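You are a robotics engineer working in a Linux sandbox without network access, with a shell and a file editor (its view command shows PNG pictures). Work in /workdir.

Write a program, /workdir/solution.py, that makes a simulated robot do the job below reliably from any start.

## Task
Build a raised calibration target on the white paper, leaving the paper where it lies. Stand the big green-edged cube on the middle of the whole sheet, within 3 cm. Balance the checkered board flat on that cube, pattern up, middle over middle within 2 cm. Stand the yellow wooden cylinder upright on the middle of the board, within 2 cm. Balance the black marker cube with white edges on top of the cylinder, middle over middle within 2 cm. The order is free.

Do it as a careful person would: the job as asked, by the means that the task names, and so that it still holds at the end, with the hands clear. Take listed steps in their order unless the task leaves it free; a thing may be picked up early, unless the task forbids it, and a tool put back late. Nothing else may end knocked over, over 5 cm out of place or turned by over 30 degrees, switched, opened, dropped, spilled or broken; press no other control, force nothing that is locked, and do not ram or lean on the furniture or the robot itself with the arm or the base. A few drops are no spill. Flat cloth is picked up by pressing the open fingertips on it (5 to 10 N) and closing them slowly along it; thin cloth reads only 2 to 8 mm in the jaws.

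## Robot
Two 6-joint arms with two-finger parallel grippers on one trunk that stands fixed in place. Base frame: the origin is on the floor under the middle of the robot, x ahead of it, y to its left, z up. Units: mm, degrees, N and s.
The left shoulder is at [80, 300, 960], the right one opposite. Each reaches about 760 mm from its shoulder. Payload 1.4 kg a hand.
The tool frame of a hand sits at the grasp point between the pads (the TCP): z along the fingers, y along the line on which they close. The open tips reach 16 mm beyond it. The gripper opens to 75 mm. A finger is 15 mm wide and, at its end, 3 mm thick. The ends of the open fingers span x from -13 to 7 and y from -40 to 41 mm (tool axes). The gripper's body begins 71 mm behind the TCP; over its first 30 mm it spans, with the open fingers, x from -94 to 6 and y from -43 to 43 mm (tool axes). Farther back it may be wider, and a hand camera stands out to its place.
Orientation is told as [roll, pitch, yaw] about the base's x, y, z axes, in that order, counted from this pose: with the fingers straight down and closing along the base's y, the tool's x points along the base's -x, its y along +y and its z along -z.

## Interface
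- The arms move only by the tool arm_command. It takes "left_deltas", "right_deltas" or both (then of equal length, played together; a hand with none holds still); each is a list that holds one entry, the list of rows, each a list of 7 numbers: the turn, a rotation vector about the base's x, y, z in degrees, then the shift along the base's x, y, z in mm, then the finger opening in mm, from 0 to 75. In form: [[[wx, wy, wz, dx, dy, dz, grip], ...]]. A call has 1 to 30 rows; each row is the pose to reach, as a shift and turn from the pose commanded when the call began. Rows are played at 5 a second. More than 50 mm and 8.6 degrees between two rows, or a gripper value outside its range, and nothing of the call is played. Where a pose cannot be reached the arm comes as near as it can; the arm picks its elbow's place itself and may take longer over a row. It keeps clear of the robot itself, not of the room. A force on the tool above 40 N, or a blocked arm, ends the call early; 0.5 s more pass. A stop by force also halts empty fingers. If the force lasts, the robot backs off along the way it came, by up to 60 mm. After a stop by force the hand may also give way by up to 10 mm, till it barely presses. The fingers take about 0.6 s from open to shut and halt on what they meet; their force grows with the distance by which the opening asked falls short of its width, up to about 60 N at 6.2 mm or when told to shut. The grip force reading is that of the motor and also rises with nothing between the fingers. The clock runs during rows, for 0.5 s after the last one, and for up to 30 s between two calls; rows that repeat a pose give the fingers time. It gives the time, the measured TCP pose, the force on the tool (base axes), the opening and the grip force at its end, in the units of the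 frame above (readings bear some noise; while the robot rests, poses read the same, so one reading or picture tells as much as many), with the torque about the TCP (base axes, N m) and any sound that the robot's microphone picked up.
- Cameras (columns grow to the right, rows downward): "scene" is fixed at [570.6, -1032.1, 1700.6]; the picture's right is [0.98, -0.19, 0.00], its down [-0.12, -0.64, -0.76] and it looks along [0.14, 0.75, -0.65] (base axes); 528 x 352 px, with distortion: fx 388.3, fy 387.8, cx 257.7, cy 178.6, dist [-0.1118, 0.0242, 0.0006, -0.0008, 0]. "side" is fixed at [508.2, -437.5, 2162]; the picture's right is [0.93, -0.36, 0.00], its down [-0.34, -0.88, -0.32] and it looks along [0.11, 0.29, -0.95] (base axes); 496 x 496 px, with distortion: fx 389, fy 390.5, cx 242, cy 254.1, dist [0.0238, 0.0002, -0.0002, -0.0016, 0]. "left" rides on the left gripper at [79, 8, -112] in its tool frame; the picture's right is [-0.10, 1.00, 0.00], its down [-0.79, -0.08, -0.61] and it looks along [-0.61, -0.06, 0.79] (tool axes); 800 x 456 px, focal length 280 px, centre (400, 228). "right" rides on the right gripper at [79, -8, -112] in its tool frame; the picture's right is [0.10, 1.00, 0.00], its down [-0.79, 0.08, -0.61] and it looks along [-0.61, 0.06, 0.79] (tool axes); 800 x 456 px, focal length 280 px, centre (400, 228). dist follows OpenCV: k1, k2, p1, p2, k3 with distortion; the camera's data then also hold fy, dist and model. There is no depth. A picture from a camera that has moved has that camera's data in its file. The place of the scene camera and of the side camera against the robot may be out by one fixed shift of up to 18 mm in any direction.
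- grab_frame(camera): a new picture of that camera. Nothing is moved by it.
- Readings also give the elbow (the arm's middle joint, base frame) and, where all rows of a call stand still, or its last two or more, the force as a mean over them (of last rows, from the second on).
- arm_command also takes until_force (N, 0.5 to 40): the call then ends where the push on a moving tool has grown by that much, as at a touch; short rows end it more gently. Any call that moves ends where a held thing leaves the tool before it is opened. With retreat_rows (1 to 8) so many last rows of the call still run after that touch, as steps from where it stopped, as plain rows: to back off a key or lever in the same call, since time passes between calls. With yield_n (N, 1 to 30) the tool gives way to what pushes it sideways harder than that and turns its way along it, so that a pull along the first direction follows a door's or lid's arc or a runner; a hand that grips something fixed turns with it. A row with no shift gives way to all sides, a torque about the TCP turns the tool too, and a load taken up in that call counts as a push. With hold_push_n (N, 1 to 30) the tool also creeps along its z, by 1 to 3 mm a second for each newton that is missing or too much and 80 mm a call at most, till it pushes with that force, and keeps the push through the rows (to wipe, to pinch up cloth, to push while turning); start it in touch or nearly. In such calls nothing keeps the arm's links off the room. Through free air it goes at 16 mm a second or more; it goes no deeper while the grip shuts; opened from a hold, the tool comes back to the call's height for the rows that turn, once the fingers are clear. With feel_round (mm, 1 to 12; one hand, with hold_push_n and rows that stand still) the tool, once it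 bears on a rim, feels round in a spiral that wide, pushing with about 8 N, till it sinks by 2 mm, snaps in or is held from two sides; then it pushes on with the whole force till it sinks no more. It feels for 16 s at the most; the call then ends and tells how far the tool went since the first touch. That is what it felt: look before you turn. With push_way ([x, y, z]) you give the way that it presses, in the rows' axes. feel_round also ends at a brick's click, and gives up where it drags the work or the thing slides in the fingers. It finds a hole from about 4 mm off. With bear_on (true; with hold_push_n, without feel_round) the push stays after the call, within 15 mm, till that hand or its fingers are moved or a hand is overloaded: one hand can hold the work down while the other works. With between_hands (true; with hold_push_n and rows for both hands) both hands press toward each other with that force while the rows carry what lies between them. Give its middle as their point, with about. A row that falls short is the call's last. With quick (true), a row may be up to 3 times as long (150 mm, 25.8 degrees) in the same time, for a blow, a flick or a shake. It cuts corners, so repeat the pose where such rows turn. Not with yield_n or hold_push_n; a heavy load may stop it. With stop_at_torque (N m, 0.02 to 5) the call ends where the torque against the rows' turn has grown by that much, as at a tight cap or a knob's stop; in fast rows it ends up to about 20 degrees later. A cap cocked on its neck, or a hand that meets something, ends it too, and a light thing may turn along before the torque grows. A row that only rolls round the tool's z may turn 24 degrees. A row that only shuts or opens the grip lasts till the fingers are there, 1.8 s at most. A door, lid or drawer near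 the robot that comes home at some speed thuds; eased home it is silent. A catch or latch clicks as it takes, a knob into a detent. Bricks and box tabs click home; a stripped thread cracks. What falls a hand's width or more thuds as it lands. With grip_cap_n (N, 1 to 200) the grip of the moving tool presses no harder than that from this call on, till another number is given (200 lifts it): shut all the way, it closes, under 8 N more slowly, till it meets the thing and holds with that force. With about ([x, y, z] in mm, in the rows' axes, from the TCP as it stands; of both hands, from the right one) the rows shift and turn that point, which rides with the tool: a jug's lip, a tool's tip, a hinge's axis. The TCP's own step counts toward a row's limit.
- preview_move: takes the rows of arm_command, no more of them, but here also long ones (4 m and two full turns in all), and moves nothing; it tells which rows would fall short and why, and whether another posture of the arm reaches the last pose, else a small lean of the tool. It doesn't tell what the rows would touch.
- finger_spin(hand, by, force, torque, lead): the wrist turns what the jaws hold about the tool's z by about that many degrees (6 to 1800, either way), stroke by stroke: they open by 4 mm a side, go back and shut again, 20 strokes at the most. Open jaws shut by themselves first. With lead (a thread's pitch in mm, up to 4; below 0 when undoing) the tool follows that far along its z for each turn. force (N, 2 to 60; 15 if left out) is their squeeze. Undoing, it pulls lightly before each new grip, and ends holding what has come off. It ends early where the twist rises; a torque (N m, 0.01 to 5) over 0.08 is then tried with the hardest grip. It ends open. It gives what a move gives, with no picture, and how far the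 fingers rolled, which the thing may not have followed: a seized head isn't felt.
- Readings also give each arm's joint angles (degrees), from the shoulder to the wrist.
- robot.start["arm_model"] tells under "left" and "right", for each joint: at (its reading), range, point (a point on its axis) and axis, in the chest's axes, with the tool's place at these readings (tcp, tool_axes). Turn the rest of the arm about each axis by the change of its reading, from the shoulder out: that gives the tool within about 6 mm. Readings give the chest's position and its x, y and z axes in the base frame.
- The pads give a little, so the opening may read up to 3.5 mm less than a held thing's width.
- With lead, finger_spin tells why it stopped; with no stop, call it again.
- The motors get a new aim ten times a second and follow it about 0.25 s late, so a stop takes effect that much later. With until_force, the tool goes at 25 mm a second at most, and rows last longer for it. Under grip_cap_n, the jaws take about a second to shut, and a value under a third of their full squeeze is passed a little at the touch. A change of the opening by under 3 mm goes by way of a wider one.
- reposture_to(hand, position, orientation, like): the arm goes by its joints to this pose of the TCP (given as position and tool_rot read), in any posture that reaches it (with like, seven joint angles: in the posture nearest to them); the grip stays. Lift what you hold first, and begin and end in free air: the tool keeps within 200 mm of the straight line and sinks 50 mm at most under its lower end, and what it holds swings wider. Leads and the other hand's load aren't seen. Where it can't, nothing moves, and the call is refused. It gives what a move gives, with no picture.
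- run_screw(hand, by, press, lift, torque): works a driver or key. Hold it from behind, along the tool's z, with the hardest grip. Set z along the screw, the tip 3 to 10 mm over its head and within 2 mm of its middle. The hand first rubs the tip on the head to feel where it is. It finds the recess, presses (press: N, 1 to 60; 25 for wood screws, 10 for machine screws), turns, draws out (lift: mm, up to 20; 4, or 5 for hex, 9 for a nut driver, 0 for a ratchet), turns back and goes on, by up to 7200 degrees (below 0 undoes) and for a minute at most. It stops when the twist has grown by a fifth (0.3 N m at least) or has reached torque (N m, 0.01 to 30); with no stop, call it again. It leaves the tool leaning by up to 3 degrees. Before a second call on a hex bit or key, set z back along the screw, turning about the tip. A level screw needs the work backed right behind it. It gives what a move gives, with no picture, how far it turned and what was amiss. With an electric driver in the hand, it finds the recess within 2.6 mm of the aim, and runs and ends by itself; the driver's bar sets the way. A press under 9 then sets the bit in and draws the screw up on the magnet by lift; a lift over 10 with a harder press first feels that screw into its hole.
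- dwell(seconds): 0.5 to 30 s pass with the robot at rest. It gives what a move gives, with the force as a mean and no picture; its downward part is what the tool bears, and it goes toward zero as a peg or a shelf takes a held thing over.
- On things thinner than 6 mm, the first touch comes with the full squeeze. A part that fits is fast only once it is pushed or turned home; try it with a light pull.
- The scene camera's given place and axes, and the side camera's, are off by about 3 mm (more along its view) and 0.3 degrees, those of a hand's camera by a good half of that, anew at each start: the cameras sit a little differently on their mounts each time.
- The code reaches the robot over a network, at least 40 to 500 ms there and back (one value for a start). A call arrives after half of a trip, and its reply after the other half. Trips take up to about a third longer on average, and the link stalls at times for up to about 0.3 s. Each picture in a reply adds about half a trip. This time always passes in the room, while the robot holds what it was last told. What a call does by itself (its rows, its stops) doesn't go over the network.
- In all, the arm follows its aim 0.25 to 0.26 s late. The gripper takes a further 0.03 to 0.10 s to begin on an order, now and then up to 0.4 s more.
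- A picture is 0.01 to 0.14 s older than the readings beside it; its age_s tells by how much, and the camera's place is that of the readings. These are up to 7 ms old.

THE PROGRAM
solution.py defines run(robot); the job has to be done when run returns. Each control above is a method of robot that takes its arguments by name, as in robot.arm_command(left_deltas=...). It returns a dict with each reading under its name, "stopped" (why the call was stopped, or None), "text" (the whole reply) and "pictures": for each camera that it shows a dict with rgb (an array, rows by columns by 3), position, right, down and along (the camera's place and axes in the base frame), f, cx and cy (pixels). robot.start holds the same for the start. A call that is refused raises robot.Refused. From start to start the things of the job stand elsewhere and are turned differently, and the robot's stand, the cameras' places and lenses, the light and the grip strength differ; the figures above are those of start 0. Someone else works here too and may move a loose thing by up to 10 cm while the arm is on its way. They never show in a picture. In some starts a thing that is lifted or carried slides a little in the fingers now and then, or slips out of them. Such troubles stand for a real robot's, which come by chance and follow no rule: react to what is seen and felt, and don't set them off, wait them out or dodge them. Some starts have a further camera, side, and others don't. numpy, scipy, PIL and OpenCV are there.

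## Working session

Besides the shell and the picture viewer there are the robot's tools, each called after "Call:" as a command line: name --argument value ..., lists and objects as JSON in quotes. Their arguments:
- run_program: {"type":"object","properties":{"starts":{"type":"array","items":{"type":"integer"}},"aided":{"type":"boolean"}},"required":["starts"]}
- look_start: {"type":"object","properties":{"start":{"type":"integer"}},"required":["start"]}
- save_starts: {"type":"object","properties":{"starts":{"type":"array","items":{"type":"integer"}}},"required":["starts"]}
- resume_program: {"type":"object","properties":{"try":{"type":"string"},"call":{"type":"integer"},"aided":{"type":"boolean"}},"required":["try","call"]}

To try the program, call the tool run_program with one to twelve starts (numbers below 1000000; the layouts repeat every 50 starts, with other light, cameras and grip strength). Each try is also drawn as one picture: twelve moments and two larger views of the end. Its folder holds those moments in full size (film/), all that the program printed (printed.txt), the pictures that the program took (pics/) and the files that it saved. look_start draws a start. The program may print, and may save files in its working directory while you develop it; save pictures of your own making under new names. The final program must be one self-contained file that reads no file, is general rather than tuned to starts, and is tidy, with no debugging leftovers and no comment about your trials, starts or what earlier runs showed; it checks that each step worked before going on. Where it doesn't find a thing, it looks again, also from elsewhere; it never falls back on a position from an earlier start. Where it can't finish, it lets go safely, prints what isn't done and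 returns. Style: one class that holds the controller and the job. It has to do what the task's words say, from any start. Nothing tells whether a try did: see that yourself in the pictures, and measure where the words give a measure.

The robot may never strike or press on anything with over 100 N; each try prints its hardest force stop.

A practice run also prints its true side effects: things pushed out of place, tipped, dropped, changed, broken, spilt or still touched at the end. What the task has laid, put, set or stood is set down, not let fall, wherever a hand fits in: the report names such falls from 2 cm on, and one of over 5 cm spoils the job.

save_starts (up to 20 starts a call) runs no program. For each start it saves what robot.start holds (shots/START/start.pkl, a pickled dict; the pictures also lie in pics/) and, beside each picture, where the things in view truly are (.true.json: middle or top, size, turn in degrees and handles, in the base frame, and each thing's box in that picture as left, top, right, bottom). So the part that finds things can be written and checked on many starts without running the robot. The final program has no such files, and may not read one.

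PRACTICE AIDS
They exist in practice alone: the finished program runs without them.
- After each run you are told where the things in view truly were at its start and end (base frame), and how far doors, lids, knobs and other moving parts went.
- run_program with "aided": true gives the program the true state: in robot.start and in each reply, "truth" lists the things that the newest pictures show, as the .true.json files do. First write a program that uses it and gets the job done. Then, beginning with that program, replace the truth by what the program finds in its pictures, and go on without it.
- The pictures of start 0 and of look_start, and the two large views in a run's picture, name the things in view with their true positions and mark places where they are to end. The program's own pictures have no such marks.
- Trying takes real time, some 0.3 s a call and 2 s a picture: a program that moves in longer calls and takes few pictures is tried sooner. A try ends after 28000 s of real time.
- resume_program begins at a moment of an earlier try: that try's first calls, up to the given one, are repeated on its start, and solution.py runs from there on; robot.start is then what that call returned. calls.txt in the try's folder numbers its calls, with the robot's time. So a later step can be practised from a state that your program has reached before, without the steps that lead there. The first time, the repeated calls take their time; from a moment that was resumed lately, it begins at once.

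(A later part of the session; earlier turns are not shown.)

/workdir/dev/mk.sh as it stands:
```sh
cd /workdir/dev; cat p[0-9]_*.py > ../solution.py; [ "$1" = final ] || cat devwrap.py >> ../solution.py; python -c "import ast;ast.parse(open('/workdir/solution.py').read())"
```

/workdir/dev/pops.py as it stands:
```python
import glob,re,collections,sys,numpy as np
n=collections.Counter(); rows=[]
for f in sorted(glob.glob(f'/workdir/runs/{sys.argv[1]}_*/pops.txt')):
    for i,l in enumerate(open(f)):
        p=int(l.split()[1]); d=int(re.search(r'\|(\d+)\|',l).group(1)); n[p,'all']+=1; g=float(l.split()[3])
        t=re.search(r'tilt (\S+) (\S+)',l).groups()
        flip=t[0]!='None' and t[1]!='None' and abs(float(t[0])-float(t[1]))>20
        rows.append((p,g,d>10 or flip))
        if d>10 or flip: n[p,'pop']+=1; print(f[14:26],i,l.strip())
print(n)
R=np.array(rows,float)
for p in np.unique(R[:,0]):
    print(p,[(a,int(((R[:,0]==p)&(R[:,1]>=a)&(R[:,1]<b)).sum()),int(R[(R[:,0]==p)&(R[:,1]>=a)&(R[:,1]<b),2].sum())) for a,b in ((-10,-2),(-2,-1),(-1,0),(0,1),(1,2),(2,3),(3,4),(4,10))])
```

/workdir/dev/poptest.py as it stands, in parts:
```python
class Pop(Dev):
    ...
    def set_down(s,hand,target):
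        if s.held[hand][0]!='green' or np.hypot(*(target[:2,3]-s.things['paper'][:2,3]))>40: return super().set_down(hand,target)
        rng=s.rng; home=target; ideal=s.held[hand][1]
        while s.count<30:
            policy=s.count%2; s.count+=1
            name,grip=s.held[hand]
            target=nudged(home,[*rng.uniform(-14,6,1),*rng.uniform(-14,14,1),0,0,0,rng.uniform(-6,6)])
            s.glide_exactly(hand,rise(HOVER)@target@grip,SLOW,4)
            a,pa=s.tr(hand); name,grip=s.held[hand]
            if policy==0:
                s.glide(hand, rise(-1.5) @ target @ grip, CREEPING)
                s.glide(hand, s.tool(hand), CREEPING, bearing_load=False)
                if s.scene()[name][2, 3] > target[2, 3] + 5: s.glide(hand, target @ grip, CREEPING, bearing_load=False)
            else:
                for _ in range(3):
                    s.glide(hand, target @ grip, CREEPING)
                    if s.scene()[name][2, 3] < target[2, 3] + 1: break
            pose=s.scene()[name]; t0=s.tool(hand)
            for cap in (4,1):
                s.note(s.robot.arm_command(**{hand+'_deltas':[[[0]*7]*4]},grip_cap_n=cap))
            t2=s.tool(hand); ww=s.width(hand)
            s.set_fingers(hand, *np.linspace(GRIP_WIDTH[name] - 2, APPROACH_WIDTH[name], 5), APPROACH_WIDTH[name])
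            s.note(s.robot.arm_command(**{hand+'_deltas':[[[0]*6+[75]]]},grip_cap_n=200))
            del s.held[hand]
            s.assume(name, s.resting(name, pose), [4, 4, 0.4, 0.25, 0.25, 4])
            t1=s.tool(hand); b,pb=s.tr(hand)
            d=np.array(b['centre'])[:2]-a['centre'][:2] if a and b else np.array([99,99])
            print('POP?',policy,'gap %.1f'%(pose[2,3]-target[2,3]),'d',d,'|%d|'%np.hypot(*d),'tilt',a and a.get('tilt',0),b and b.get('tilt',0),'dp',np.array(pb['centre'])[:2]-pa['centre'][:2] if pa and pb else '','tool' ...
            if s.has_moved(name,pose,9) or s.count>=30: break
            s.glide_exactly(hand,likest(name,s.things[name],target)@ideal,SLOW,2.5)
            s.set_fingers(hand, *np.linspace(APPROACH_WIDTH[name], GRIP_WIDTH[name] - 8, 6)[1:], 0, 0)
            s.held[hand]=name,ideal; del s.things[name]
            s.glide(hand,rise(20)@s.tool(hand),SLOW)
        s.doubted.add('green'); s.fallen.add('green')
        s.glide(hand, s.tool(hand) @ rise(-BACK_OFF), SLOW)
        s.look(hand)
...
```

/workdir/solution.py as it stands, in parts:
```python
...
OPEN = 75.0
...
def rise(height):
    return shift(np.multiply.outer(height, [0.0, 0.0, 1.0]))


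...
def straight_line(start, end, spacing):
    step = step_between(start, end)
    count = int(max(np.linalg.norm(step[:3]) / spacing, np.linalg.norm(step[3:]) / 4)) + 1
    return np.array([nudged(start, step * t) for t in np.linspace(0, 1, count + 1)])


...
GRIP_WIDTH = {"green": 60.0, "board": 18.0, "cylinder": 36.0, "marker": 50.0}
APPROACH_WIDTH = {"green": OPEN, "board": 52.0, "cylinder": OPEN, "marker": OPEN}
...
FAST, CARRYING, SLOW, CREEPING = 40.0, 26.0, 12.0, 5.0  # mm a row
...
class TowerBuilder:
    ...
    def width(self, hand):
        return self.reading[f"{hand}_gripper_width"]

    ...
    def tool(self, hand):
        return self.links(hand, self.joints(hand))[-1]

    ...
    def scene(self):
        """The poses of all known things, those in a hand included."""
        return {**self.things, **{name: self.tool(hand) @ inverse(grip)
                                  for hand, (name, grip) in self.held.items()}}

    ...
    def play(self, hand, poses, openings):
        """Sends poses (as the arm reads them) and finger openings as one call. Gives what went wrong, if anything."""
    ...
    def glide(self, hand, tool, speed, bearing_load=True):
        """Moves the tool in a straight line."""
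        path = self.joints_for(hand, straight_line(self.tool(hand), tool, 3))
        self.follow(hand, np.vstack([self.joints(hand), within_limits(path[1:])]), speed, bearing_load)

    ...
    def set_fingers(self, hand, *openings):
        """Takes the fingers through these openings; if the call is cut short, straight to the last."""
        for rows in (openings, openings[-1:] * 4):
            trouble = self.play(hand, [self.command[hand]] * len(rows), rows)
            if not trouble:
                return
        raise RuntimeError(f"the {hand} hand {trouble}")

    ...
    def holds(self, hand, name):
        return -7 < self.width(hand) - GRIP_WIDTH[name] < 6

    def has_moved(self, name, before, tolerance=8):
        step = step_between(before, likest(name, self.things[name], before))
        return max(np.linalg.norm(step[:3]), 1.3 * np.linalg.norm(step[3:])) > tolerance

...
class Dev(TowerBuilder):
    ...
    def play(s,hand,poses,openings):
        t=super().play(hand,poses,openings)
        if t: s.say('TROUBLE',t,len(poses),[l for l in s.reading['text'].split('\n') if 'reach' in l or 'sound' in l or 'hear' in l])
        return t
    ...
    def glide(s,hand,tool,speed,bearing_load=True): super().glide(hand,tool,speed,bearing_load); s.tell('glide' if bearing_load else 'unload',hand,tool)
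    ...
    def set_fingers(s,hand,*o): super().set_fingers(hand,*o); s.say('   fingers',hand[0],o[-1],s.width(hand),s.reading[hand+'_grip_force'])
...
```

```bash
cd /workdir/dev; python - <<'E'
s=open('poptest.py').read()
a=s.index("            if policy==0:"); b=s.index("            del s.held[hand]\n")
s=s[:a]+'''            for _ in range(3):
                s.glide(hand, rise(-1.5*policy) @ target @ grip, CREEPING)
                if s.scene()[name][2, 3] < target[2, 3] + 1: break
            t0=s.tool(hand)
            s.sag[hand]=np.zeros(6)
            poses=[*straight_line(s.command[hand],s.measured[hand],4)[1:],s.measured[hand]]
            s.play(hand,poses,[0]*len(poses))
            pose=s.scene()[name]; t2=s.tool(hand); ww=s.width(hand)
            s.set_fingers(hand, *np.linspace(GRIP_WIDTH[name] - 2, APPROACH_WIDTH[name], 5), APPROACH_WIDTH[name])
'''+s[b:]
open('poptest.py','w').write(s)
E
sh mk.sh; cat poptest.py >> ../solution.py; python -c "import ast;ast.parse(open('/workdir/solution.py').read())"
```

```text
(no output)
```

Call:
run_program --starts '[300,301,302,303,304,305,306,308,309,311,312,313]' --aided true

```text
start 300: the program ran to its end; ended at 681 s after 347 calls; force stops 0; side effects: none; picture: runs/039_start300/film.png
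truly, at the start (base frame, mm): test cube middle [418.0, 218.0, 890.0], turned 4.0 degrees; workbench top top [764.0, -30.0, 860.0], turned -90.0 degrees; calibration board middle [426.0, -257.0, 869.0], turned -90.0 degrees; wooden cylinder middle [550.0, -310.0, 895.0], turned -117.0 degrees; marker cube middle [437.0, -31.0, 885.0], turned -5.0 degrees; test cube middle [673.0, -350.0, 880.0], turned -90.0 degrees; paper sheet middle [630.0, 20.0, 860.0], its own corners [[527.0, 163.0, 860.0], [517.0, -116.0, 861.0], [733.0, -123.0, 860.0], [743.0, 156.0, 861.0]], 100% lying open
truly, at the end (base frame, mm): test cube middle [619.0, 9.0, 890.0], turned 63.0 degrees; workbench top top [764.0, -30.0, 860.0], turned -90.0 degrees; calibration board middle [426.0, -257.0, 869.0], turned -90.0 degrees; wooden cylinder middle [550.0, -310.0, 895.0], turned -117.0 degrees; marker cube middle [437.0, -31.0, 885.0], turned -5.0 degrees; test cube middle [673.0, -350.0, 880.0], turned -90.0 degrees
offsets [17.7  inf  inf  inf]

start 301: the program ran to its end; ended at 754 s after 362 calls; force stops 0; side effects: none; picture: runs/039_start301/film.png
truly, at the start (base frame, mm): test cube middle [600.0, 204.0, 890.0], turned 48.0 degrees; workbench top top [764.0, -80.0, 860.0], turned -90.0 degrees; calibration board middle [481.0, -282.0, 869.0], turned -90.0 degrees; wooden cylinder middle [666.0, -239.0, 895.0], turned 23.0 degrees; marker cube middle [413.0, 80.0, 885.0], turned -168.0 degrees; test cube middle [664.0, -400.0, 880.0], turned -90.0 degrees; paper sheet middle [630.0, -30.0, 860.0], its own corners [[527.0, 113.0, 860.0], [517.0, -166.0, 861.0], [733.0, -173.0, 860.0], [743.0, 106.0, 861.0]], 100% lying open
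truly, at the end (base frame, mm): test cube middle [636.0, -39.0, 890.0], turned 41.0 degrees; workbench top top [764.0, -80.0, 860.0], turned -90.0 degrees; calibration board middle [481.0, -282.0, 869.0], turned -90.0 degrees; wooden cylinder middle [666.0, -239.0, 895.0], turned 23.0 degrees; marker cube middle [413.0, 80.0, 885.0], turned -168.0 degrees; test cube middle [664.0, -400.0, 880.0], turned -90.0 degrees
offsets [0.7 inf inf inf]

start 302: the program ran to its end; ended at 698 s after 344 calls; force stops 1, the hardest at 40 N; side effects: none; picture: runs/039_start302/film.png
truly, at the start (base frame, mm): test cube middle [483.0, 290.0, 890.0], turned 101.0 degrees; workbench top top [764.0, -30.0, 860.0], turned -90.0 degrees; calibration board middle [481.0, -319.0, 869.0], turned -90.0 degrees; wooden cylinder middle [653.0, -178.0, 895.0], turned 151.0 degrees; marker cube middle [479.0, 11.0, 885.0], turned -169.0 degrees; test cube middle [667.0, -350.0, 880.0], turned -90.0 degrees; paper sheet middle [630.0, 20.0, 860.0], its own corners [[527.0, 163.0, 860.0], [517.0, -116.0, 861.0], [733.0, -123.0, 860.0], [743.0, 156.0, 861.0]], 100% lying open
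truly, at the end (base frame, mm): test cube middle [629.0, 13.0, 890.0], turned 44.0 degrees; workbench top top [764.0, -30.0, 860.0], turned -90.0 degrees; calibration board middle [481.0, -319.0, 869.0], turned -90.0 degrees; wooden cylinder middle [653.0, -178.0, 895.0], turned 151.0 degrees; marker cube middle [479.0, 11.0, 885.0], turned -169.0 degrees; test cube middle [667.0, -350.0, 880.0], turned -90.0 degrees
offsets [8.6 inf inf inf]

start 303: the program ran to its end; ended at 702 s after 345 calls; force stops 0; side effects: none; picture: runs/039_start303/film.png
truly, at the start (base frame, mm): test cube middle [530.0, 232.0, 890.0], turned -151.0 degrees; workbench top top [764.0, -30.0, 860.0], turned -90.0 degrees; calibration board middle [494.0, -307.0, 869.0], turned -90.0 degrees; wooden cylinder middle [593.0, -169.0, 895.0], turned 71.0 degrees; marker cube middle [446.0, -8.0, 885.0], turned -11.0 degrees; test cube middle [658.0, -350.0, 880.0], turned -90.0 degrees; paper sheet middle [630.0, 20.0, 860.0], its own corners [[527.0, 163.0, 860.0], [517.0, -116.0, 861.0], [733.0, -123.0, 860.0], [743.0, 156.0, 861.0]], 100% lying open
truly, at the end (base frame, mm): test cube middle [619.0, 17.0, 890.0], turned 156.0 degrees; workbench top top [764.0, -30.0, 860.0], turned -90.0 degrees; calibration board middle [494.0, -307.0, 869.0], turned -90.0 degrees; wooden cylinder middle [593.0, -169.0, 895.0], turned 71.0 degrees; marker cube middle [446.0, -8.0, 885.0], turned -11.0 degrees; test cube middle [658.0, -350.0, 880.0], turned -90.0 degrees
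offsets [22.3  inf  inf  inf]

start 304: the program ran to its end; ended at 768 s after 358 calls; force stops 2, the hardest at 40 N; side effects: none; picture: runs/039_start304/film.png
truly, at the start (base frame, mm): test cube middle [530.0, 264.0, 890.0], turned -136.0 degrees; workbench top top [764.0, -30.0, 860.0], turned -90.0 degrees; calibration board middle [440.0, -312.0, 869.0], turned -90.0 degrees; wooden cylinder middle [629.0, -268.0, 895.0], turned 130.0 degrees; marker cube middle [480.0, -4.0, 885.0], turned 137.0 degrees; test cube middle [661.0, -350.0, 880.0], turned -90.0 degrees; paper sheet middle [630.0, 20.0, 860.0], its own corners [[527.0, 163.0, 860.0], [517.0, -116.0, 861.0], [733.0, -123.0, 860.0], [743.0, 156.0, 861.0]], 100% lying open
truly, at the end (base frame, mm): test cube middle [628.0, 31.0, 890.0], turned 154.0 degrees; workbench top top [764.0, -30.0, 860.0], turned -90.0 degrees; calibration board middle [440.0, -312.0, 869.0], turned -90.0 degrees; wooden cylinder middle [629.0, -268.0, 895.0], turned 130.0 degrees; marker cube middle [480.0, -4.0, 885.0], turned 137.0 degrees; test cube middle [661.0, -350.0, 880.0], turned -90.0 degrees
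Setback: the left hand stopped in row 8 (left hand): the force on the tool passed its limit at 40 N (the readings are from after the stop); the commanded pose is now the measured one.
offsets [13.4  inf  inf  inf]

start 305: the program ran to its end; ended at 791 s after 397 calls; force stops 1, the hardest at 40 N; side effects: test cube was let fall 4 cm into its place; picture: runs/039_start305/film.png
truly, at the start (base frame, mm): test cube middle [500.0, 190.0, 890.0], turned 19.0 degrees; workbench top top [714.0, -80.0, 860.0], turned -90.0 degrees; calibration board middle [387.0, -173.0, 869.0], turned -90.0 degrees; wooden cylinder middle [757.0, -225.0, 895.0], turned 161.0 degrees; marker cube middle [398.0, 104.0, 885.0], turned 91.0 degrees; test cube middle [664.0, -425.0, 880.0], turned -90.0 degrees; paper sheet middle [580.0, -30.0, 860.0], its own corners [[477.0, 113.0, 860.0], [467.0, -166.0, 861.0], [683.0, -173.0, 860.0], [693.0, 106.0, 861.0]], 100% lying open
truly, at the end (base frame, mm): test cube middle [666.0, -9.0, 890.0], turned -177.0 degrees; workbench top top [714.0, -80.0, 860.0], turned -90.0 degrees; calibration board middle [387.0, -173.0, 869.0], turned -90.0 degrees; wooden cylinder middle [757.0, -225.0, 895.0], turned 161.0 degrees; marker cube middle [398.0, 104.0, 885.0], turned 91.0 degrees; test cube middle [664.0, -425.0, 880.0], turned -90.0 degrees
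Setback: the left hand is held up.
Setback: the place for the green cube has moved.
offsets [55.6  inf  inf  inf]

start 306: the program ran to its end; ended at 730 s after 332 calls; force stops 0; side effects: none; picture: runs/039_start306/film.png
truly, at the start (base frame, mm): test cube middle [528.0, 220.0, 890.0], turned -108.0 degrees; workbench top top [764.0, -80.0, 860.0], turned -90.0 degrees; calibration board middle [444.0, -370.0, 869.0], turned -90.0 degrees; wooden cylinder middle [561.0, -341.0, 895.0], turned -126.0 degrees; marker cube middle [414.0, 159.0, 885.0], turned -23.0 degrees; test cube middle [670.0, -400.0, 880.0], turned -90.0 degrees; paper sheet middle [630.0, -30.0, 860.0], its own corners [[527.0, 113.0, 860.0], [517.0, -166.0, 861.0], [733.0, -173.0, 860.0], [743.0, 106.0, 861.0]], 100% lying open
truly, at the end (base frame, mm): test cube middle [624.0, -44.0, 890.0], turned -119.0 degrees; workbench top top [764.0, -80.0, 860.0], turned -90.0 degrees; calibration board middle [444.0, -370.0, 869.0], turned -90.0 degrees; wooden cylinder middle [561.0, -341.0, 895.0], turned -126.0 degrees; marker cube middle [414.0, 159.0, 885.0], turned -23.0 degrees; test cube middle [670.0, -400.0, 880.0], turned -90.0 degrees
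offsets [22.4  inf  inf  inf]

start 308: the program ran to its end; ended at 645 s after 338 calls; force stops 0; side effects: none; picture: runs/039_start308/film.png
truly, at the start (base frame, mm): test cube middle [537.0, 206.0, 890.0], turned 47.0 degrees; workbench top top [764.0, -30.0, 860.0], turned -90.0 degrees; calibration board middle [488.0, -312.0, 869.0], turned -90.0 degrees; wooden cylinder middle [717.0, -167.0, 895.0], turned 101.0 degrees; marker cube middle [447.0, 18.0, 885.0], turned 40.0 degrees; test cube middle [684.0, -350.0, 880.0], turned -90.0 degrees; paper sheet middle [630.0, 20.0, 860.0], its own corners [[527.0, 163.0, 860.0], [517.0, -116.0, 861.0], [733.0, -123.0, 860.0], [743.0, 156.0, 861.0]], 100% lying open
truly, at the end (base frame, mm): test cube middle [639.0, 24.0, 890.0], turned 45.0 degrees; workbench top top [764.0, -30.0, 860.0], turned -90.0 degrees; calibration board middle [488.0, -312.0, 869.0], turned -90.0 degrees; wooden cylinder middle [717.0, -167.0, 895.0], turned 101.0 degrees; marker cube middle [447.0, 18.0, 885.0], turned 40.0 degrees; test cube middle [684.0, -350.0, 880.0], turned -90.0 degrees
offsets [9.7 inf inf inf]

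start 309: the program ran to its end; ended at 794 s after 364 calls; force stops 1, the hardest at 40 N; side effects: none; picture: runs/039_start309/film.png
truly, at the start (base frame, mm): test cube middle [585.0, 303.0, 890.0], turned 84.0 degrees; workbench top top [764.0, -30.0, 860.0], turned -90.0 degrees; calibration board middle [420.0, -353.0, 869.0], turned -90.0 degrees; wooden cylinder middle [549.0, -250.0, 895.0], turned 114.0 degrees; marker cube middle [403.0, -25.0, 885.0], turned -78.0 degrees; test cube middle [667.0, -350.0, 880.0], turned -90.0 degrees; paper sheet middle [630.0, 20.0, 860.0], its own corners [[527.0, 163.0, 860.0], [517.0, -116.0, 861.0], [733.0, -123.0, 860.0], [743.0, 156.0, 861.0]], 100% lying open
truly, at the end (base frame, mm): test cube middle [664.0, -42.0, 890.0], turned 3.0 degrees; workbench top top [764.0, -30.0, 860.0], turned -90.0 degrees; calibration board middle [420.0, -353.0, 869.0], turned -90.0 degrees; wooden cylinder middle [549.0, -250.0, 895.0], turned 114.0 degrees; marker cube middle [403.0, -25.0, 885.0], turned -78.0 degrees; test cube middle [667.0, -350.0, 880.0], turned -90.0 degrees
offsets [inf inf inf inf]

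start 311: the program ran to its end; ended at 652 s after 351 calls; force stops 0; side effects: none; picture: runs/039_start311/film.png
truly, at the start (base frame, mm): test cube middle [597.0, 205.0, 890.0], turned -65.0 degrees; workbench top top [764.0, -30.0, 860.0], turned -90.0 degrees; calibration board middle [614.0, -288.0, 869.0], turned -90.0 degrees; wooden cylinder middle [657.0, -149.0, 895.0], turned -86.0 degrees; marker cube middle [436.0, 105.0, 885.0], turned 154.0 degrees; test cube middle [714.0, -373.0, 880.0], turned -90.0 degrees; paper sheet middle [630.0, 20.0, 860.0], its own corners [[527.0, 163.0, 860.0], [517.0, -116.0, 861.0], [733.0, -123.0, 860.0], [743.0, 156.0, 861.0]], 100% lying open
truly, at the end (base frame, mm): test cube middle [622.0, 16.0, 890.0], turned 20.0 degrees; workbench top top [764.0, -30.0, 860.0], turned -90.0 degrees; calibration board middle [614.0, -288.0, 869.0], turned -90.0 degrees; wooden cylinder middle [657.0, -149.0, 895.0], turned -86.0 degrees; marker cube middle [436.0, 105.0, 885.0], turned 154.0 degrees
offsets [20.9  inf  inf  inf]

start 312: the program ran to its end; ended at 651 s after 333 calls; force stops 0; side effects: none; picture: runs/039_start312/film.png
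truly, at the start (base frame, mm): test cube middle [455.0, 260.0, 890.0], turned -130.0 degrees; workbench top top [764.0, -30.0, 860.0], turned -90.0 degrees; calibration board middle [442.0, -366.0, 869.0], turned -90.0 degrees; wooden cylinder middle [685.0, -256.0, 895.0], turned 73.0 degrees; marker cube middle [476.0, -1.0, 885.0], turned 171.0 degrees; test cube middle [666.0, -350.0, 880.0], turned -90.0 degrees; paper sheet middle [630.0, 20.0, 860.0], its own corners [[527.0, 163.0, 860.0], [517.0, -116.0, 861.0], [733.0, -123.0, 860.0], [743.0, 156.0, 861.0]], 100% lying open
truly, at the end (base frame, mm): test cube middle [622.0, 13.0, 890.0], turned -106.0 degrees; workbench top top [764.0, -30.0, 860.0], turned -90.0 degrees; calibration board middle [442.0, -366.0, 869.0], turned -90.0 degrees; wooden cylinder middle [685.0, -256.0, 895.0], turned 73.0 degrees; marker cube middle [476.0, -1.0, 885.0], turned 171.0 degrees; test cube middle [666.0, -350.0, 880.0], turned -90.0 degrees
offsets [19.6  inf  inf  inf]

start 313: the program ran to its end; ended at 652 s after 346 calls; force stops 0; side effects: none; picture: runs/039_start313/film.png
truly, at the start (base frame, mm): test cube middle [410.0, 228.0, 890.0], turned -1.0 degrees; workbench top top [714.0, -80.0, 860.0], turned -90.0 degrees; calibration board middle [455.0, -342.0, 869.0], turned -90.0 degrees; wooden cylinder middle [613.0, -256.0, 895.0], turned 70.0 degrees; marker cube middle [426.0, 92.0, 885.0], turned 81.0 degrees; test cube middle [622.0, -400.0, 880.0], turned -90.0 degrees; paper sheet middle [580.0, -30.0, 860.0], its own corners [[477.0, 113.0, 860.0], [467.0, -166.0, 861.0], [683.0, -173.0, 860.0], [693.0, 106.0, 861.0]], 100% lying open
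truly, at the end (base frame, mm): test cube middle [581.0, -26.0, 890.0], turned 38.0 degrees; workbench top top [714.0, -80.0, 860.0], turned -90.0 degrees; calibration board middle [455.0, -342.0, 869.0], turned -90.0 degrees; wooden cylinder middle [613.0, -256.0, 895.0], turned 70.0 degrees; marker cube middle [426.0, 92.0, 885.0], turned 81.0 degrees; test cube middle [622.0, -400.0, 880.0], turned -90.0 degrees
offsets [16.6  inf  inf  inf]
```

```bash
cd /workdir/dev; python pops.py 039; head -40 ../runs/039_start300/pops.txt
```

```text
039_start300 23 POP? 1 gap -0.8 d [-22.   8.] |23| tilt 0 0 dp [1. 0.] tool [0.5 0.7 0. ] [-0.5  0.1 -0.3] 59.6
039_start300 24 POP? 0 gap -0.9 d [22. -8.] |23| tilt 0 0 dp [1. 0.] tool [-0.1 -0.   0.1] [-0.2 -0.1 -0.6] 59.7
039_start301 10 POP? 0 gap 0.2 d [ 22. -13.] |25| tilt 4 90 dp [  5. -10.] tool [-0.5  0.5 -0.3] [ 0.1 -0.3  0.6] 59.7
039_start305 11 POP? 1 gap -0.4 d [ 32. -20.] |37| tilt 2 90 dp [2. 0.] tool [ 0.4  0.7 -0.7] [-0.1 -0.1  0.5] 59.5
039_start305 17 POP? 0 gap -0.3 d [56. 18.] |58| tilt 90 90 dp [1. 2.] tool [0.6 1.  0.2] [-0.6 -1.1 -1. ] 59.4
039_start308 11 POP? 1 gap 0.6 d [ 23. -24.] |33| tilt 0 90 dp [-5.  3.] tool [-0.1 -1.1  0.2] [-0.2  0.  -0.4] 59.5
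039_start309 15 POP? 1 gap 0.2 d [3. 2.] |3| tilt 0 90 dp [ 2. -4.] tool [-0.6 -0.9  0.5] [-0.4  1.  -1.9] 59.6
039_start309 22 POP? 0 gap -1.8 d [ 24. -37.] |44| tilt 90 180 dp [ 0. -1.] tool [-2.1  0.2 -0.6] [-0.2 -0.1 -0.2] 59.9
039_start311 4 POP? 0 gap -1.6 d [21. -5.] |21| tilt 0 90 dp [1. 3.] tool [ 0.4 -0.7  0.2] [-0.1  0.6 -0.8] 59.9
039_start312 20 POP? 0 gap -1.0 d [5. 2.] |5| tilt 0 90 dp [ 0. -2.] tool [-0.2 -0.3 -0.3] [0.1 0.2 0.1] 59.5
Counter({(1, 'all'): 180, (0, 'all'): 178, (0, 'pop'): 6, (1, 'pop'): 4})
0.0 [(-10, 12, 0), (-2, 42, 2), (-1, 87, 3), (0, 30, 1), (1, 1, 0), (2, 2, 0), (3, 2, 0), (4, 2, 0)]
1.0 [(-10, 9, 0), (-2, 43, 0), (-1, 62, 2), (0, 57, 2), (1, 6, 0), (2, 1, 0), (3, 0, 0), (4, 2, 0)]
POP? 0 gap -1.0 d [3. 3.] |4| tilt 0 0 dp [0. 0.] tool [-0.4 -0.5 -1. ] [ 0.  -0.   0.2] 59.7
POP? 1 gap -1.3 d [-1. -2.] |2| tilt 0 0 dp [1. 0.] tool [0.1 1.  0.2] [-0.1 -0.2 -0.2] 59.1
POP? 0 gap -2.0 d [2. 3.] |3| tilt 0 0 dp [0. 0.] tool [-0.4  0.1 -1. ] [ 0.  -0.1 -0. ] 59.4
POP? 1 gap -0.8 d [ 1. -3.] |3| tilt 1 0 dp [0. 0.] tool [ 0.5  0.4 -0.1] [ 0.  -0.1  0.1] 59.6
POP? 0 gap -0.2 d [3. 0.] |3| tilt 0 0 dp [0. 0.] tool [-1.2 -0.9 -0.2] [0.2 0.4 0.1] 59.2
POP? 1 gap -0.4 d [-1. -3.] |3| tilt 0 0 dp [0. 0.] tool [ 0.6  0.4 -1. ] [0.1 0.2 0.1] 59.5
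POP? 0 gap -0.2 d [ 0. -1.] |1| tilt 0 0 dp [0. 0.] tool [0.5 0.1 0.2] [-0.1  0.4 -0.4] 59.5
POP? 1 gap -1.5 d [1. 1.] |1| tilt 0 0 dp [0. 0.] tool [-0.3 -0.7 -0.1] [-0.1 -0.1 -0.1] 59.5
POP? 0 gap -0.2 d [3. 0.] |3| tilt 1 0 dp [0. 0.] tool [ 0.2 -0.5 -0.1] [-0.1 -0.3  0.2] 59.4
POP? 1 gap -0.6 d [ 1. -4.] |4| tilt 1 0 dp [ 1. -1.] tool [ 0.1  0.7 -0.1] [ 0.  -0.2  0. ] 59.4
POP? 0 gap -0.6 d [1. 1.] |1| tilt 0 0 dp [ 1. -1.] tool [-0.8 -0.6 -0.1] [-0.1 -0.2 -0.1] 59.5
POP? 1 gap -1.4 d [1. 1.] |1| tilt 0 0 dp [0. 0.] tool [ 0.1  0.4 -0.3] [ 0.  -0.1 -0. ] 59.4
POP? 0 gap -1.0 d [-2. -1.] |2| tilt 0 0 dp [0. 0.] tool [-1.8  1.4 -1.6] [ 1.1 -0.1  0.9] 59.5
POP? 1 gap -0.1 d [ 3. -2.] |3| tilt 1 0 dp [ 1. -1.] tool [ 1.   0.5 -0.2] [-0.7  0.2 -1.4] 59.5
POP? 0 gap -1.1 d [0. 2.] |2| tilt 0 0 dp [0. 1.] tool [-0.2 -0.8 -0.4] [0. 0. 0.] 59.6
POP? 1 gap 0.1 d [ 0. -4.] |4| tilt 0 0 dp [ 1. -1.] tool [ 0.8  0.3 -0. ] [ 0.1 -0.1 -0. ] 59.6
POP? 0 gap -1.3 d [0. 1.] |1| tilt 0 0 dp [0. 0.] tool [-0.2 -0.1  0.1] [0.1 0.2 0. ] 59.5
POP? 1 gap 0.1 d [ 0. -1.] |1| tilt 1 0 dp [ 0. -1.] tool [ 0.5  0.4 -0.1] [0. 0. 0.] 59.5
POP? 0 gap -0.7 d [2. 1.] |2| tilt 1 0 dp [0. 0.] tool [-0.1 -0.9 -0. ] [0.1 0.1 0. ] 59.4
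POP? 1 gap 0.3 d [ 1. -5.] |5| tilt 0 0 dp [0. 0.] tool [1.2 0.7 0.3] [-1.  -0.1 -1.4] 59.5
POP? 0 gap -0.8 d [3. 0.] |3| tilt 0 0 dp [0. 0.] tool [-0.3 -0.6 -0.1] [0.1 0.1 0. ] 59.6
POP? 1 gap -0.5 d [ 0. -2.] |2| tilt 1 0 dp [-1.  0.] tool [ 0.1  1.  -0.4] [-0.1 -0.2  0.1] 59.5
POP? 0 gap -0.7 d [2. 0.] |2| tilt 0 0 dp [0. 0.] tool [ 0.2 -1.2 -0. ] [-0.3  0.6 -0.4] 59.7
POP? 1 gap -0.8 d [-22.   8.] |23| tilt 0 0 dp [1. 0.] tool [0.5 0.7 0. ] [-0.5  0.1 -0.3] 59.6
POP? 0 gap -0.9 d [22. -8.] |23| tilt 0 0 dp [1. 0.] tool [-0.1 -0.   0.1] [-0.2 -0.1 -0.6] 59.7
POP? 1 gap -0.8 d [-1. -3.] |3| tilt 1 0 dp [0. 0.] tool [ 0.2  0.9 -0.3] [0. 0. 0.] 59.6
POP? 0 gap -0.2 d [ 6. -2.] |6| tilt 1 0 dp [0. 1.] tool [-0.3  0.9 -1.3] [ 1.2 -0.4  0.8] 59.5
POP? 1 gap -1.0 d [3. 0.] |3| tilt 1 0 dp [ 0. -1.] tool [ 0.4 -0.5 -0.1] [-0.   0.1  0. ] 59.5
POP? 0 gap -1.3 d [-2. -2.] |2| tilt 0 0 dp [0. 0.] tool [-0.3  0.8 -1.3] [ 0.1 -0.  -0. ] 59.5
POP? 1 gap -1.1 d [3. 1.] |3| tilt 1 0 dp [0. 0.] tool [-0.1 -0.4 -0.1] [-0.1 -0.4 -0. ] 59.3
```

```bash
cd /workdir/runs; for r in 302 304 305 309; do echo "=== $r"; grep -n -B7 -A5 "TROUBLE\|Setback" 039_start$r/log.txt | cut -c1-200 | head -70; done; tail -3 039_start309/pops.txt
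```

```text
=== 302
174-[235 477s]    glide l miss [ 0.8 -1.   0.4 -0.1 -0.  -0.1] F [ 6. -3.  0.] w 74.5 at [627.  22. 894.] el 60
175-[236 480s]    fingers l 0 59.3 52.4
176-[237 482s]    glide l miss [ 0.3 -0.  -2.7  0.1  0.4  0. ] F [ 0. -0. -4.] w 59.3 at [626.  22. 912.] el 57
177-[238 485s]    glide l miss [ 1.1  0.9  4.9 -0.  -0.6  0. ] F [ 6. -3. -1.] w 59.3 at [616.  18. 904.] el 60
178-[239 487s]    glide l miss [-1.4 -2.1 -0.6 -0.2  0.1 -0.3] F [-1.  0.  1.] w 59.3 at [616.  18. 904.] el 61
179-[241 490s]    glide l miss [ 1.1  0.6  0.1  0.   0.1 -0.1] F [-2.  0.  1.] w 59.3 at [616.  19. 891.] el 62
180-[243 493s] RESTATE left dt 1.0 moved [-1.1 -0.3 -1.9  0.1  0.   0.1] dev [ 1.1  0.3  1.9 -0.1 -0.  -0.1] None
181:[243 493s] TROUBLE stopped in row 3 (left hand): the force on the tool passed its limit at 40 N (the readings are from after the stop); the commanded pose is now the measured one 3 []
182-[244 495s]    fingers l 75.0 74.6 0.0
183-[246 498s]    glide l miss [-0.4 -1.5 -1.6 -0.1  0.1 -0.4] F [ 7. -4.  0.] w 74.6 at [614.  17. 894.] el 62
184-[247 500s]    fingers l 0 59.6 52.6
185-[248 503s]    glide l miss [-0.3  0.6 -1.   0.  -0.  -0.1] F [ 0.  0. -4.] w 59.6 at [613.  15. 912.] el 60
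186-[249 506s]    glide l miss [ 1.6  0.2  1.8 -0.3 -0.4 -0.2] F [-8.  3. -1.] w 59.6 at [633.  28. 904.] el 57
=== 304
68-[82 182s]    glide l miss [ 0.8  0.1 -0.3 -0.3  0.1 -0.3] F [1. 0. 0.] w 59.4 at [638.  31. 891.] el 58
69-[84 186s]    fingers l 75.0 74.5 0.0
70-[86 189s]    glide l miss [-1.4  0.9 -4.   0.1  0.5 -0.2] F [ 5. -1. -1.] w 74.5 at [638.  32. 893.] el 59
71-[87 191s]    glide l miss [ 1.4 -0.2  4.  -0.3 -0.5  0.2] F [ 4. -2. -0.] w 74.5 at [638.  32. 893.] el 58
72-[88 194s]    glide l miss [-2.1 -0.2 -2.3  0.3  0.3 -0.1] F [0. 1. 1.] w 74.5 at [638.  32. 893.] el 59
73-[89 196s]    glide l miss [ 0.9  1.1 -3.2  0.   0.4  0.2] F [-7.  3. -0.] w 74.5 at [638.  32. 893.] el 58
74-[91 199s] RESTATE left dt 1.1 moved [-0.4 -0.5  0.2 -0.  -0.  -0.1] dev [ 0.4  0.5 -0.2  0.   0.   0.1] None
75:[91 199s] TROUBLE stopped in row 4 (left hand): the force on the tool passed its limit at 40 N (the readings are from after the stop); the commanded pose is now the measured one 7 []
76-[92 201s]    fingers l 0 59.8 59.2
77-[93 203s]    glide l miss [-0.3  1.1 -1.7  0.1  0.2  0.2] F [-0. -1. -3.] w 59.8 at [640.  31. 911.] el 57
78-[94 206s]    glide l miss [ 0.2  0.8  1.8 -0.3 -0.1  0.1] F [-1.  1. -2.] w 59.8 at [628.  14. 903.] el 58
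79-[96 210s]    glide l miss [ 0.5 -0.6  1.6  0.1 -0.5  0.2] F [-1.  2.  1.] w 59.8 at [630.  14. 889.] el 59
80-[98 214s]    fingers l 75.0 74.7 0.1
81-[100 217s]    glide l miss [-0.5  0.7  0.5  0.1  0.2  0.1] F [ 3. -1. -2.] w 74.7 at [629.  14. 893.] el 58
82-[101 220s]    fingers l 0 59.6 58.1
83-[102 223s]    glide l miss [-0.9  1.  -2.7  0.1  0.2  0.1] F [-0. -0. -4.] w 59.6 at [630.  14. 916.] el 56
84-[103 226s]    glide l miss [ 2.  -1.4  4.4 -0.4 -0.5 -0.1] F [-6.  3. -2.] w 59.6 at [637.  22. 903.] el 54
85-[104 228s]    glide l miss [ 0.7 -0.1  1.  -0.2 -0.3 -0. ] F [-0. -0.  0.] w 59.6 at [637.  22. 903.] el 55
86-[107 232s] RESTATE left dt 1.1 moved [-0.5 -1.2  0.4 -0.  -0.1 -0. ] dev [ 2.7  0.1  1.6 -0.3 -0.6 -0. ] None
87:[107 232s] TROUBLE stopped in row 8 (left hand): the force on the tool passed its limit at 40 N (the readings are from after the stop); the commanded pose is now the measured one 8 []
88:[107 232s] Setback the left hand stopped in row 8 (left hand): the force on the tool passed its limit at 40 N (the readings are from after the stop); the commanded pose is now the measured one
89-[108 235s]    glide l miss [-0.9  2.  -2.9  0.2  0.5  0. ] F [-0. -0. -4.] w 59.6 at [636.  19. 914.] el 53
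90-[109 238s]    travel l miss [-1.1  1.  -3.5  0.2  0.5 -0. ] F [-7.  2. -2.] w 59.6 at [641.  20. 925.] el 49
91-[110 238s] look14 l  pap[8.8 0.5 0.6] gre[11.   0.5  0.1]t0/1 cyl[ 9.2 -0.   0.1] grip[-1.2  0.2 -1.3 -0.2 -0.   0.2]
92-[111 241s]    glide l miss [-0.5 -1.1  3.9 -0.2 -0.3  0.1] F [0. 0. 1.] w 59.6 at [641.  20. 903.] el 53
93-[112 243s]    glide l miss [-0.3  0.6 -1.8  0.2  0.1 -0.2] F [-6.  3. -2.] w 59.6 at [641.  20. 903.] el 53
=== 305
116-[151 280s]    glide l miss [ 2.9 -0.9  1.8 -0.5 -0.9  0.2] F [ 6. -4.  0.] w 59.5 at [579. -30. 890.] el 61
117-[153 283s]    fingers l 75.0 74.8 0.0
118-[155 285s]    glide l miss [-0.7  0.9 -3.   0.2  0.2  0. ] F [-6.  3. -1.] w 74.8 at [585. -30. 896.] el 58
119-[156 287s]    glide l miss [-1.3 -0.2 -1.3  0.1  0.4 -0.1] F [-5.  3. -0.] w 74.8 at [585. -30. 896.] el 57
120-[157 290s]    fingers l 0 0.1 42.5
121-[158 292s]    glide l miss [ 1.8 -0.7  7.2 -0.8 -1.1 -0.1] F [ 0.  0. -3.] w 0.1 at [584. -30. 917.] el 54
122-[159 294s]    glide l miss [13.2 -8.8 27.5 -2.7 -4.   0. ] F [-2.  2.  1.] w 0.1 at [584. -42. 905.] el 49
123:[159 294s] Setback the left hand is held up
124-[160 296s]    fingers l 50.0 50.0 0.0
125-[161 299s]    glide l miss [ -6.2   5.1 -10.9   1.4   2.1  -0.1] F [ 4. -4. -0.] w 50.0 at [579. -38. 982.] el 52
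126-[162 304s]    travel l miss [-1.  -0.4  1.5  0.1  0.2 -0.3] F [2. 1. 1.] w 50.0 at [ 311.  504. 1029.] el 104
127-[163 308s]    travel r miss [-0.3  0.7 -1.1  0.2  0.5  0.2] F [-5. -2. -2.] w 74.9 at [ 537.  -69. 1000.] el 39
128-[164 308s] look14 r  gre[ 4.2 -0.1  1.5]t0/90 mar[ 3.4 -0.2  0.4] cyl[ 6.1 -0.1 -0. ]
--
138-[173 323s] look17 r  gre[ 4.2 -0.2  1.4]t0/90 cyl[ 5.9 -0.5  0. ]
139-[174 326s]    fingers r 0 59.5 55.2
140-[175 328s]    glide r miss [-0.9 -0.2 -1.8  0.1  0.  -0. ] F [ 0.  0. -3.] w 59.5 at [642. -54. 928.] el 58
141-[176 331s]    travel r miss [-0.5  0.8 -2.3  0.   0.2  0.2] F [ 6.  3. -1.] w 59.5 at [586. -29. 925.] el 75
142-[177 331s] look18 r  gre[4.  1.3 1.8]t3/90 grip[ 5.6 -0.3  3.9 -0.  -3.2  0. ]
143-[178 336s]    travel l miss [-0.8  1.8 -3.7  0.4  0.4  0.1] F [-0.  1. -0.] w 50.0 at [ 431.  124. 1016.] el 107
144-[179 336s] look19 l  pap[4.4 0.9 0.3] boa[ 3.3 -0.9  0.3] gre[4.  0.  0.3]t2/90 mar[ 3.4 -0.2  0.4] grip[ 0.8 -0.2  1.3 -0.4  0.1 -0.5] edge 332.0
145:[179 336s] Setback the place for the green cube has moved
146-[180 339s]    glide r miss [ 0.6 -0.9 -0.3 -0.  -0.1  0. ] F [ 0.  1. -4.] w 59.5 at [586. -29. 943.] el 72
147-[181 343s]    travel l miss [ 0.5 -1.   1.5  0.2  0.   0.2] F [ 1.  1. -1.] w 50.0 at [ 313.  507. 1031.] el 104
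148-[182 345s]    travel r miss [-1.2 -0.3 -0.6 -0.1  0.3  0. ] F [-6. -2. -2.] w 59.5 at [617. -27. 933.] el 55
149-[183 345s] look20 r  pap[4.1 0.8 0.4] gre[3.6 1.  0.1]t0/90 cyl[ 5.9 -0.5  0. ] grip[-0.8  0.5 -1.1 -0.  -0.   0.1]
150-[184 348s]    glide r miss [-1.3  0.2 -2.9 -0.1  0.5  0.1] F [ 0. -0.  0.] w 59.5 at [617. -27. 912.] el 59
--
168-[210 395s]    fingers r 75.0 75.1 0.0
169-[212 397s]    glide r miss [ 0.5  1.1 -1.8  0.1 -0.  -0.1] F [ 6.  3. -1.] w 75.1 at [613. -30. 903.] el 63
170-[213 399s]    fingers r 0 59.3 54.8
171-[214 401s]    glide r miss [ 1.   0.4 -0.9 -0.   0.1  0. ] F [ 0. -0. -4.] w 59.3 at [613. -29. 922.] el 60
172-[215 403s]    glide r miss [ 0.5 -1.2  2.1  0.  -0.1 -0.1] F [ 7.  3. -2.] w 59.3 at [606. -22. 912.] el 63
173-[217 407s]    glide r miss [-0.6  1.3 -0.5  0.1 -0.1  0.1] F [ 0. -1.  1.] w 59.3 at [606. -21. 901.] el 65
174-[219 409s] RESTATE right dt 0.8 moved [ 0.4 -0.4 -0.3 -0.1 -0.  -0.1] dev [-0.4  0.4  0.3  0.1  0.   0.1] None
175:[219 409s] TROUBLE stopped in row 3 (right hand): the force on the tool passed its limit at 40 N (the readings are from after the stop); the commanded pose is now the measured one 3 []
176-[220 411s]    fingers r 75.0 75.1 0.0
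177-[222 414s]    glide r miss [ 0.8 -0.5 -3.4 -0.4  0.3 -0.2] F [ 3.  1. -1.] w 75.1 at [603. -22. 903.] el 65
178-[223 415s]    glide r miss [-1.1 -1.   0.4  0.1  0.1  0.2] F [ 6.  4. -1.] w 75.1 at [603. -22. 903.] el 67
179-[224 418s]    fingers r 0 59.4 55.1
180-[225 420s]    glide r miss [-0.1  0.9 -0.8  0.   0.1  0.1] F [-1. -0. -4.] w 59.4 at [602. -23. 923.] el 64
=== 309
181-[245 515s]    glide l miss [-0.7  0.8 -3.8  0.1  0.3 -0.1] F [-0.  0. -4.] w 59.8 at [619.   8. 911.] el 57
182-[246 517s]    glide l miss [-0.4  0.9  0.6  0.1  0.   0.1] F [-4.  1. -1.] w 59.8 at [629.  23. 902.] el 58
183-[248 521s]    glide l miss [ 1.4 -1.   1.7 -0.4 -0.6  0. ] F [ 2. -1.  1.] w 59.8 at [629.  25. 888.] el 60
184-[250 525s]    fingers l 75.0 75.1 0.1
185-[252 528s]    glide l miss [-0.1  1.8 -2.   0.   0.2  0.1] F [-7.  3.  0.] w 75.1 at [629.  21. 893.] el 59
186-[253 530s]    glide l miss [ 0.1 -0.1 -1.8  0.1  0.1  0.1] F [-6.  3.  0.] w 75.1 at [629.  21. 893.] el 58
187-[255 533s] RESTATE left dt 1.1 moved [-0.8  0.7 -1.2  0.1  0.3  0. ] dev [ 0.8 -0.7  1.2 -0.1 -0.3 -0. ] None
188:[255 533s] TROUBLE stopped in row 6 (left hand): the force on the tool passed its limit at 40 N (the readings are from after the stop); the commanded pose is now the measured one 7 []
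189-[256 535s]    fingers l 0 59.9 51.8
190-[257 537s]    glide l miss [-0.1  1.4 -3.9  0.3  0.3  0.2] F [ 0. -1. -4.] w 59.9 at [629.  21. 912.] el 55
191-[258 540s]    glide l miss [-0.3 -1.   0.2  0.1 -0.2  0. ] F [ 8. -3. -2.] w 59.9 at [617.  17. 902.] el 60
192-[260 544s]    glide l miss [-0.6  0.4 -1.3 -0.   0.1  0.2] F [-2.  0.  1.] w 59.9 at [618.  18. 889.] el 61
193-[262 548s]    fingers l 75.0 74.8 0.0
POP? 1 gap -1.9 d [-1. -3.] |3| tilt 180 180 dp [-6. -3.] tool [ 0.  -0.1 -0. ] [-0.1  0.  -0.1] 0.1
POP? 0 gap -3.9 d [0. 0.] |0| tilt 180 180 dp [0. 0.] tool [-0.4 -0.7  0.4] [0.1 0.1 0.1] 0.0
POP? 1 gap 1.1 d [ 0. -1.] |1| tilt 180 180 dp [0. 0.] tool [0.9 0.  0.5] [-0.7  0.5 -0.5] 0.2
```

```bash
cd /workdir/dev; grep -c " 0\.[0-9]$" ../runs/039_*/pops.txt; python - <<'E'
s=open('poptest.py').read()
s=s.replace("s.set_fingers(hand, *np.linspace(GRIP_WIDTH[name] - 2, APPROACH_WIDTH[name], 5), APPROACH_WIDTH[name])","s.set_fingers(hand, OPEN, OPEN, OPEN)")
s=s.replace("if s.has_moved(name,pose,9) or s.count>=30: break","if s.has_moved(name,pose,9) or s.count>=30 or np.hypot(*d)>10: break")
s=s.replace("            s.glide(hand,rise(20)@s.tool(hand),SLOW)\n","            s.glide(hand,rise(20)@s.tool(hand),SLOW)\n            if not s.holds(hand,name): raise RuntimeError('lost')\n")
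open('poptest.py','w').write(s)
E
sh mk.sh; cat poptest.py >> ../solution.py; python -c "import ast;ast.parse(open('/workdir/solution.py').read())"
```

```text
../runs/039_start300/pops.txt:0
../runs/039_start301/pops.txt:0
../runs/039_start302/pops.txt:0
../runs/039_start303/pops.txt:0
../runs/039_start304/pops.txt:0
../runs/039_start305/pops.txt:11
../runs/039_start306/pops.txt:0
../runs/039_start308/pops.txt:0
../runs/039_start309/pops.txt:7
../runs/039_start311/pops.txt:0
../runs/039_start312/pops.txt:0
../runs/039_start313/pops.txt:0
```

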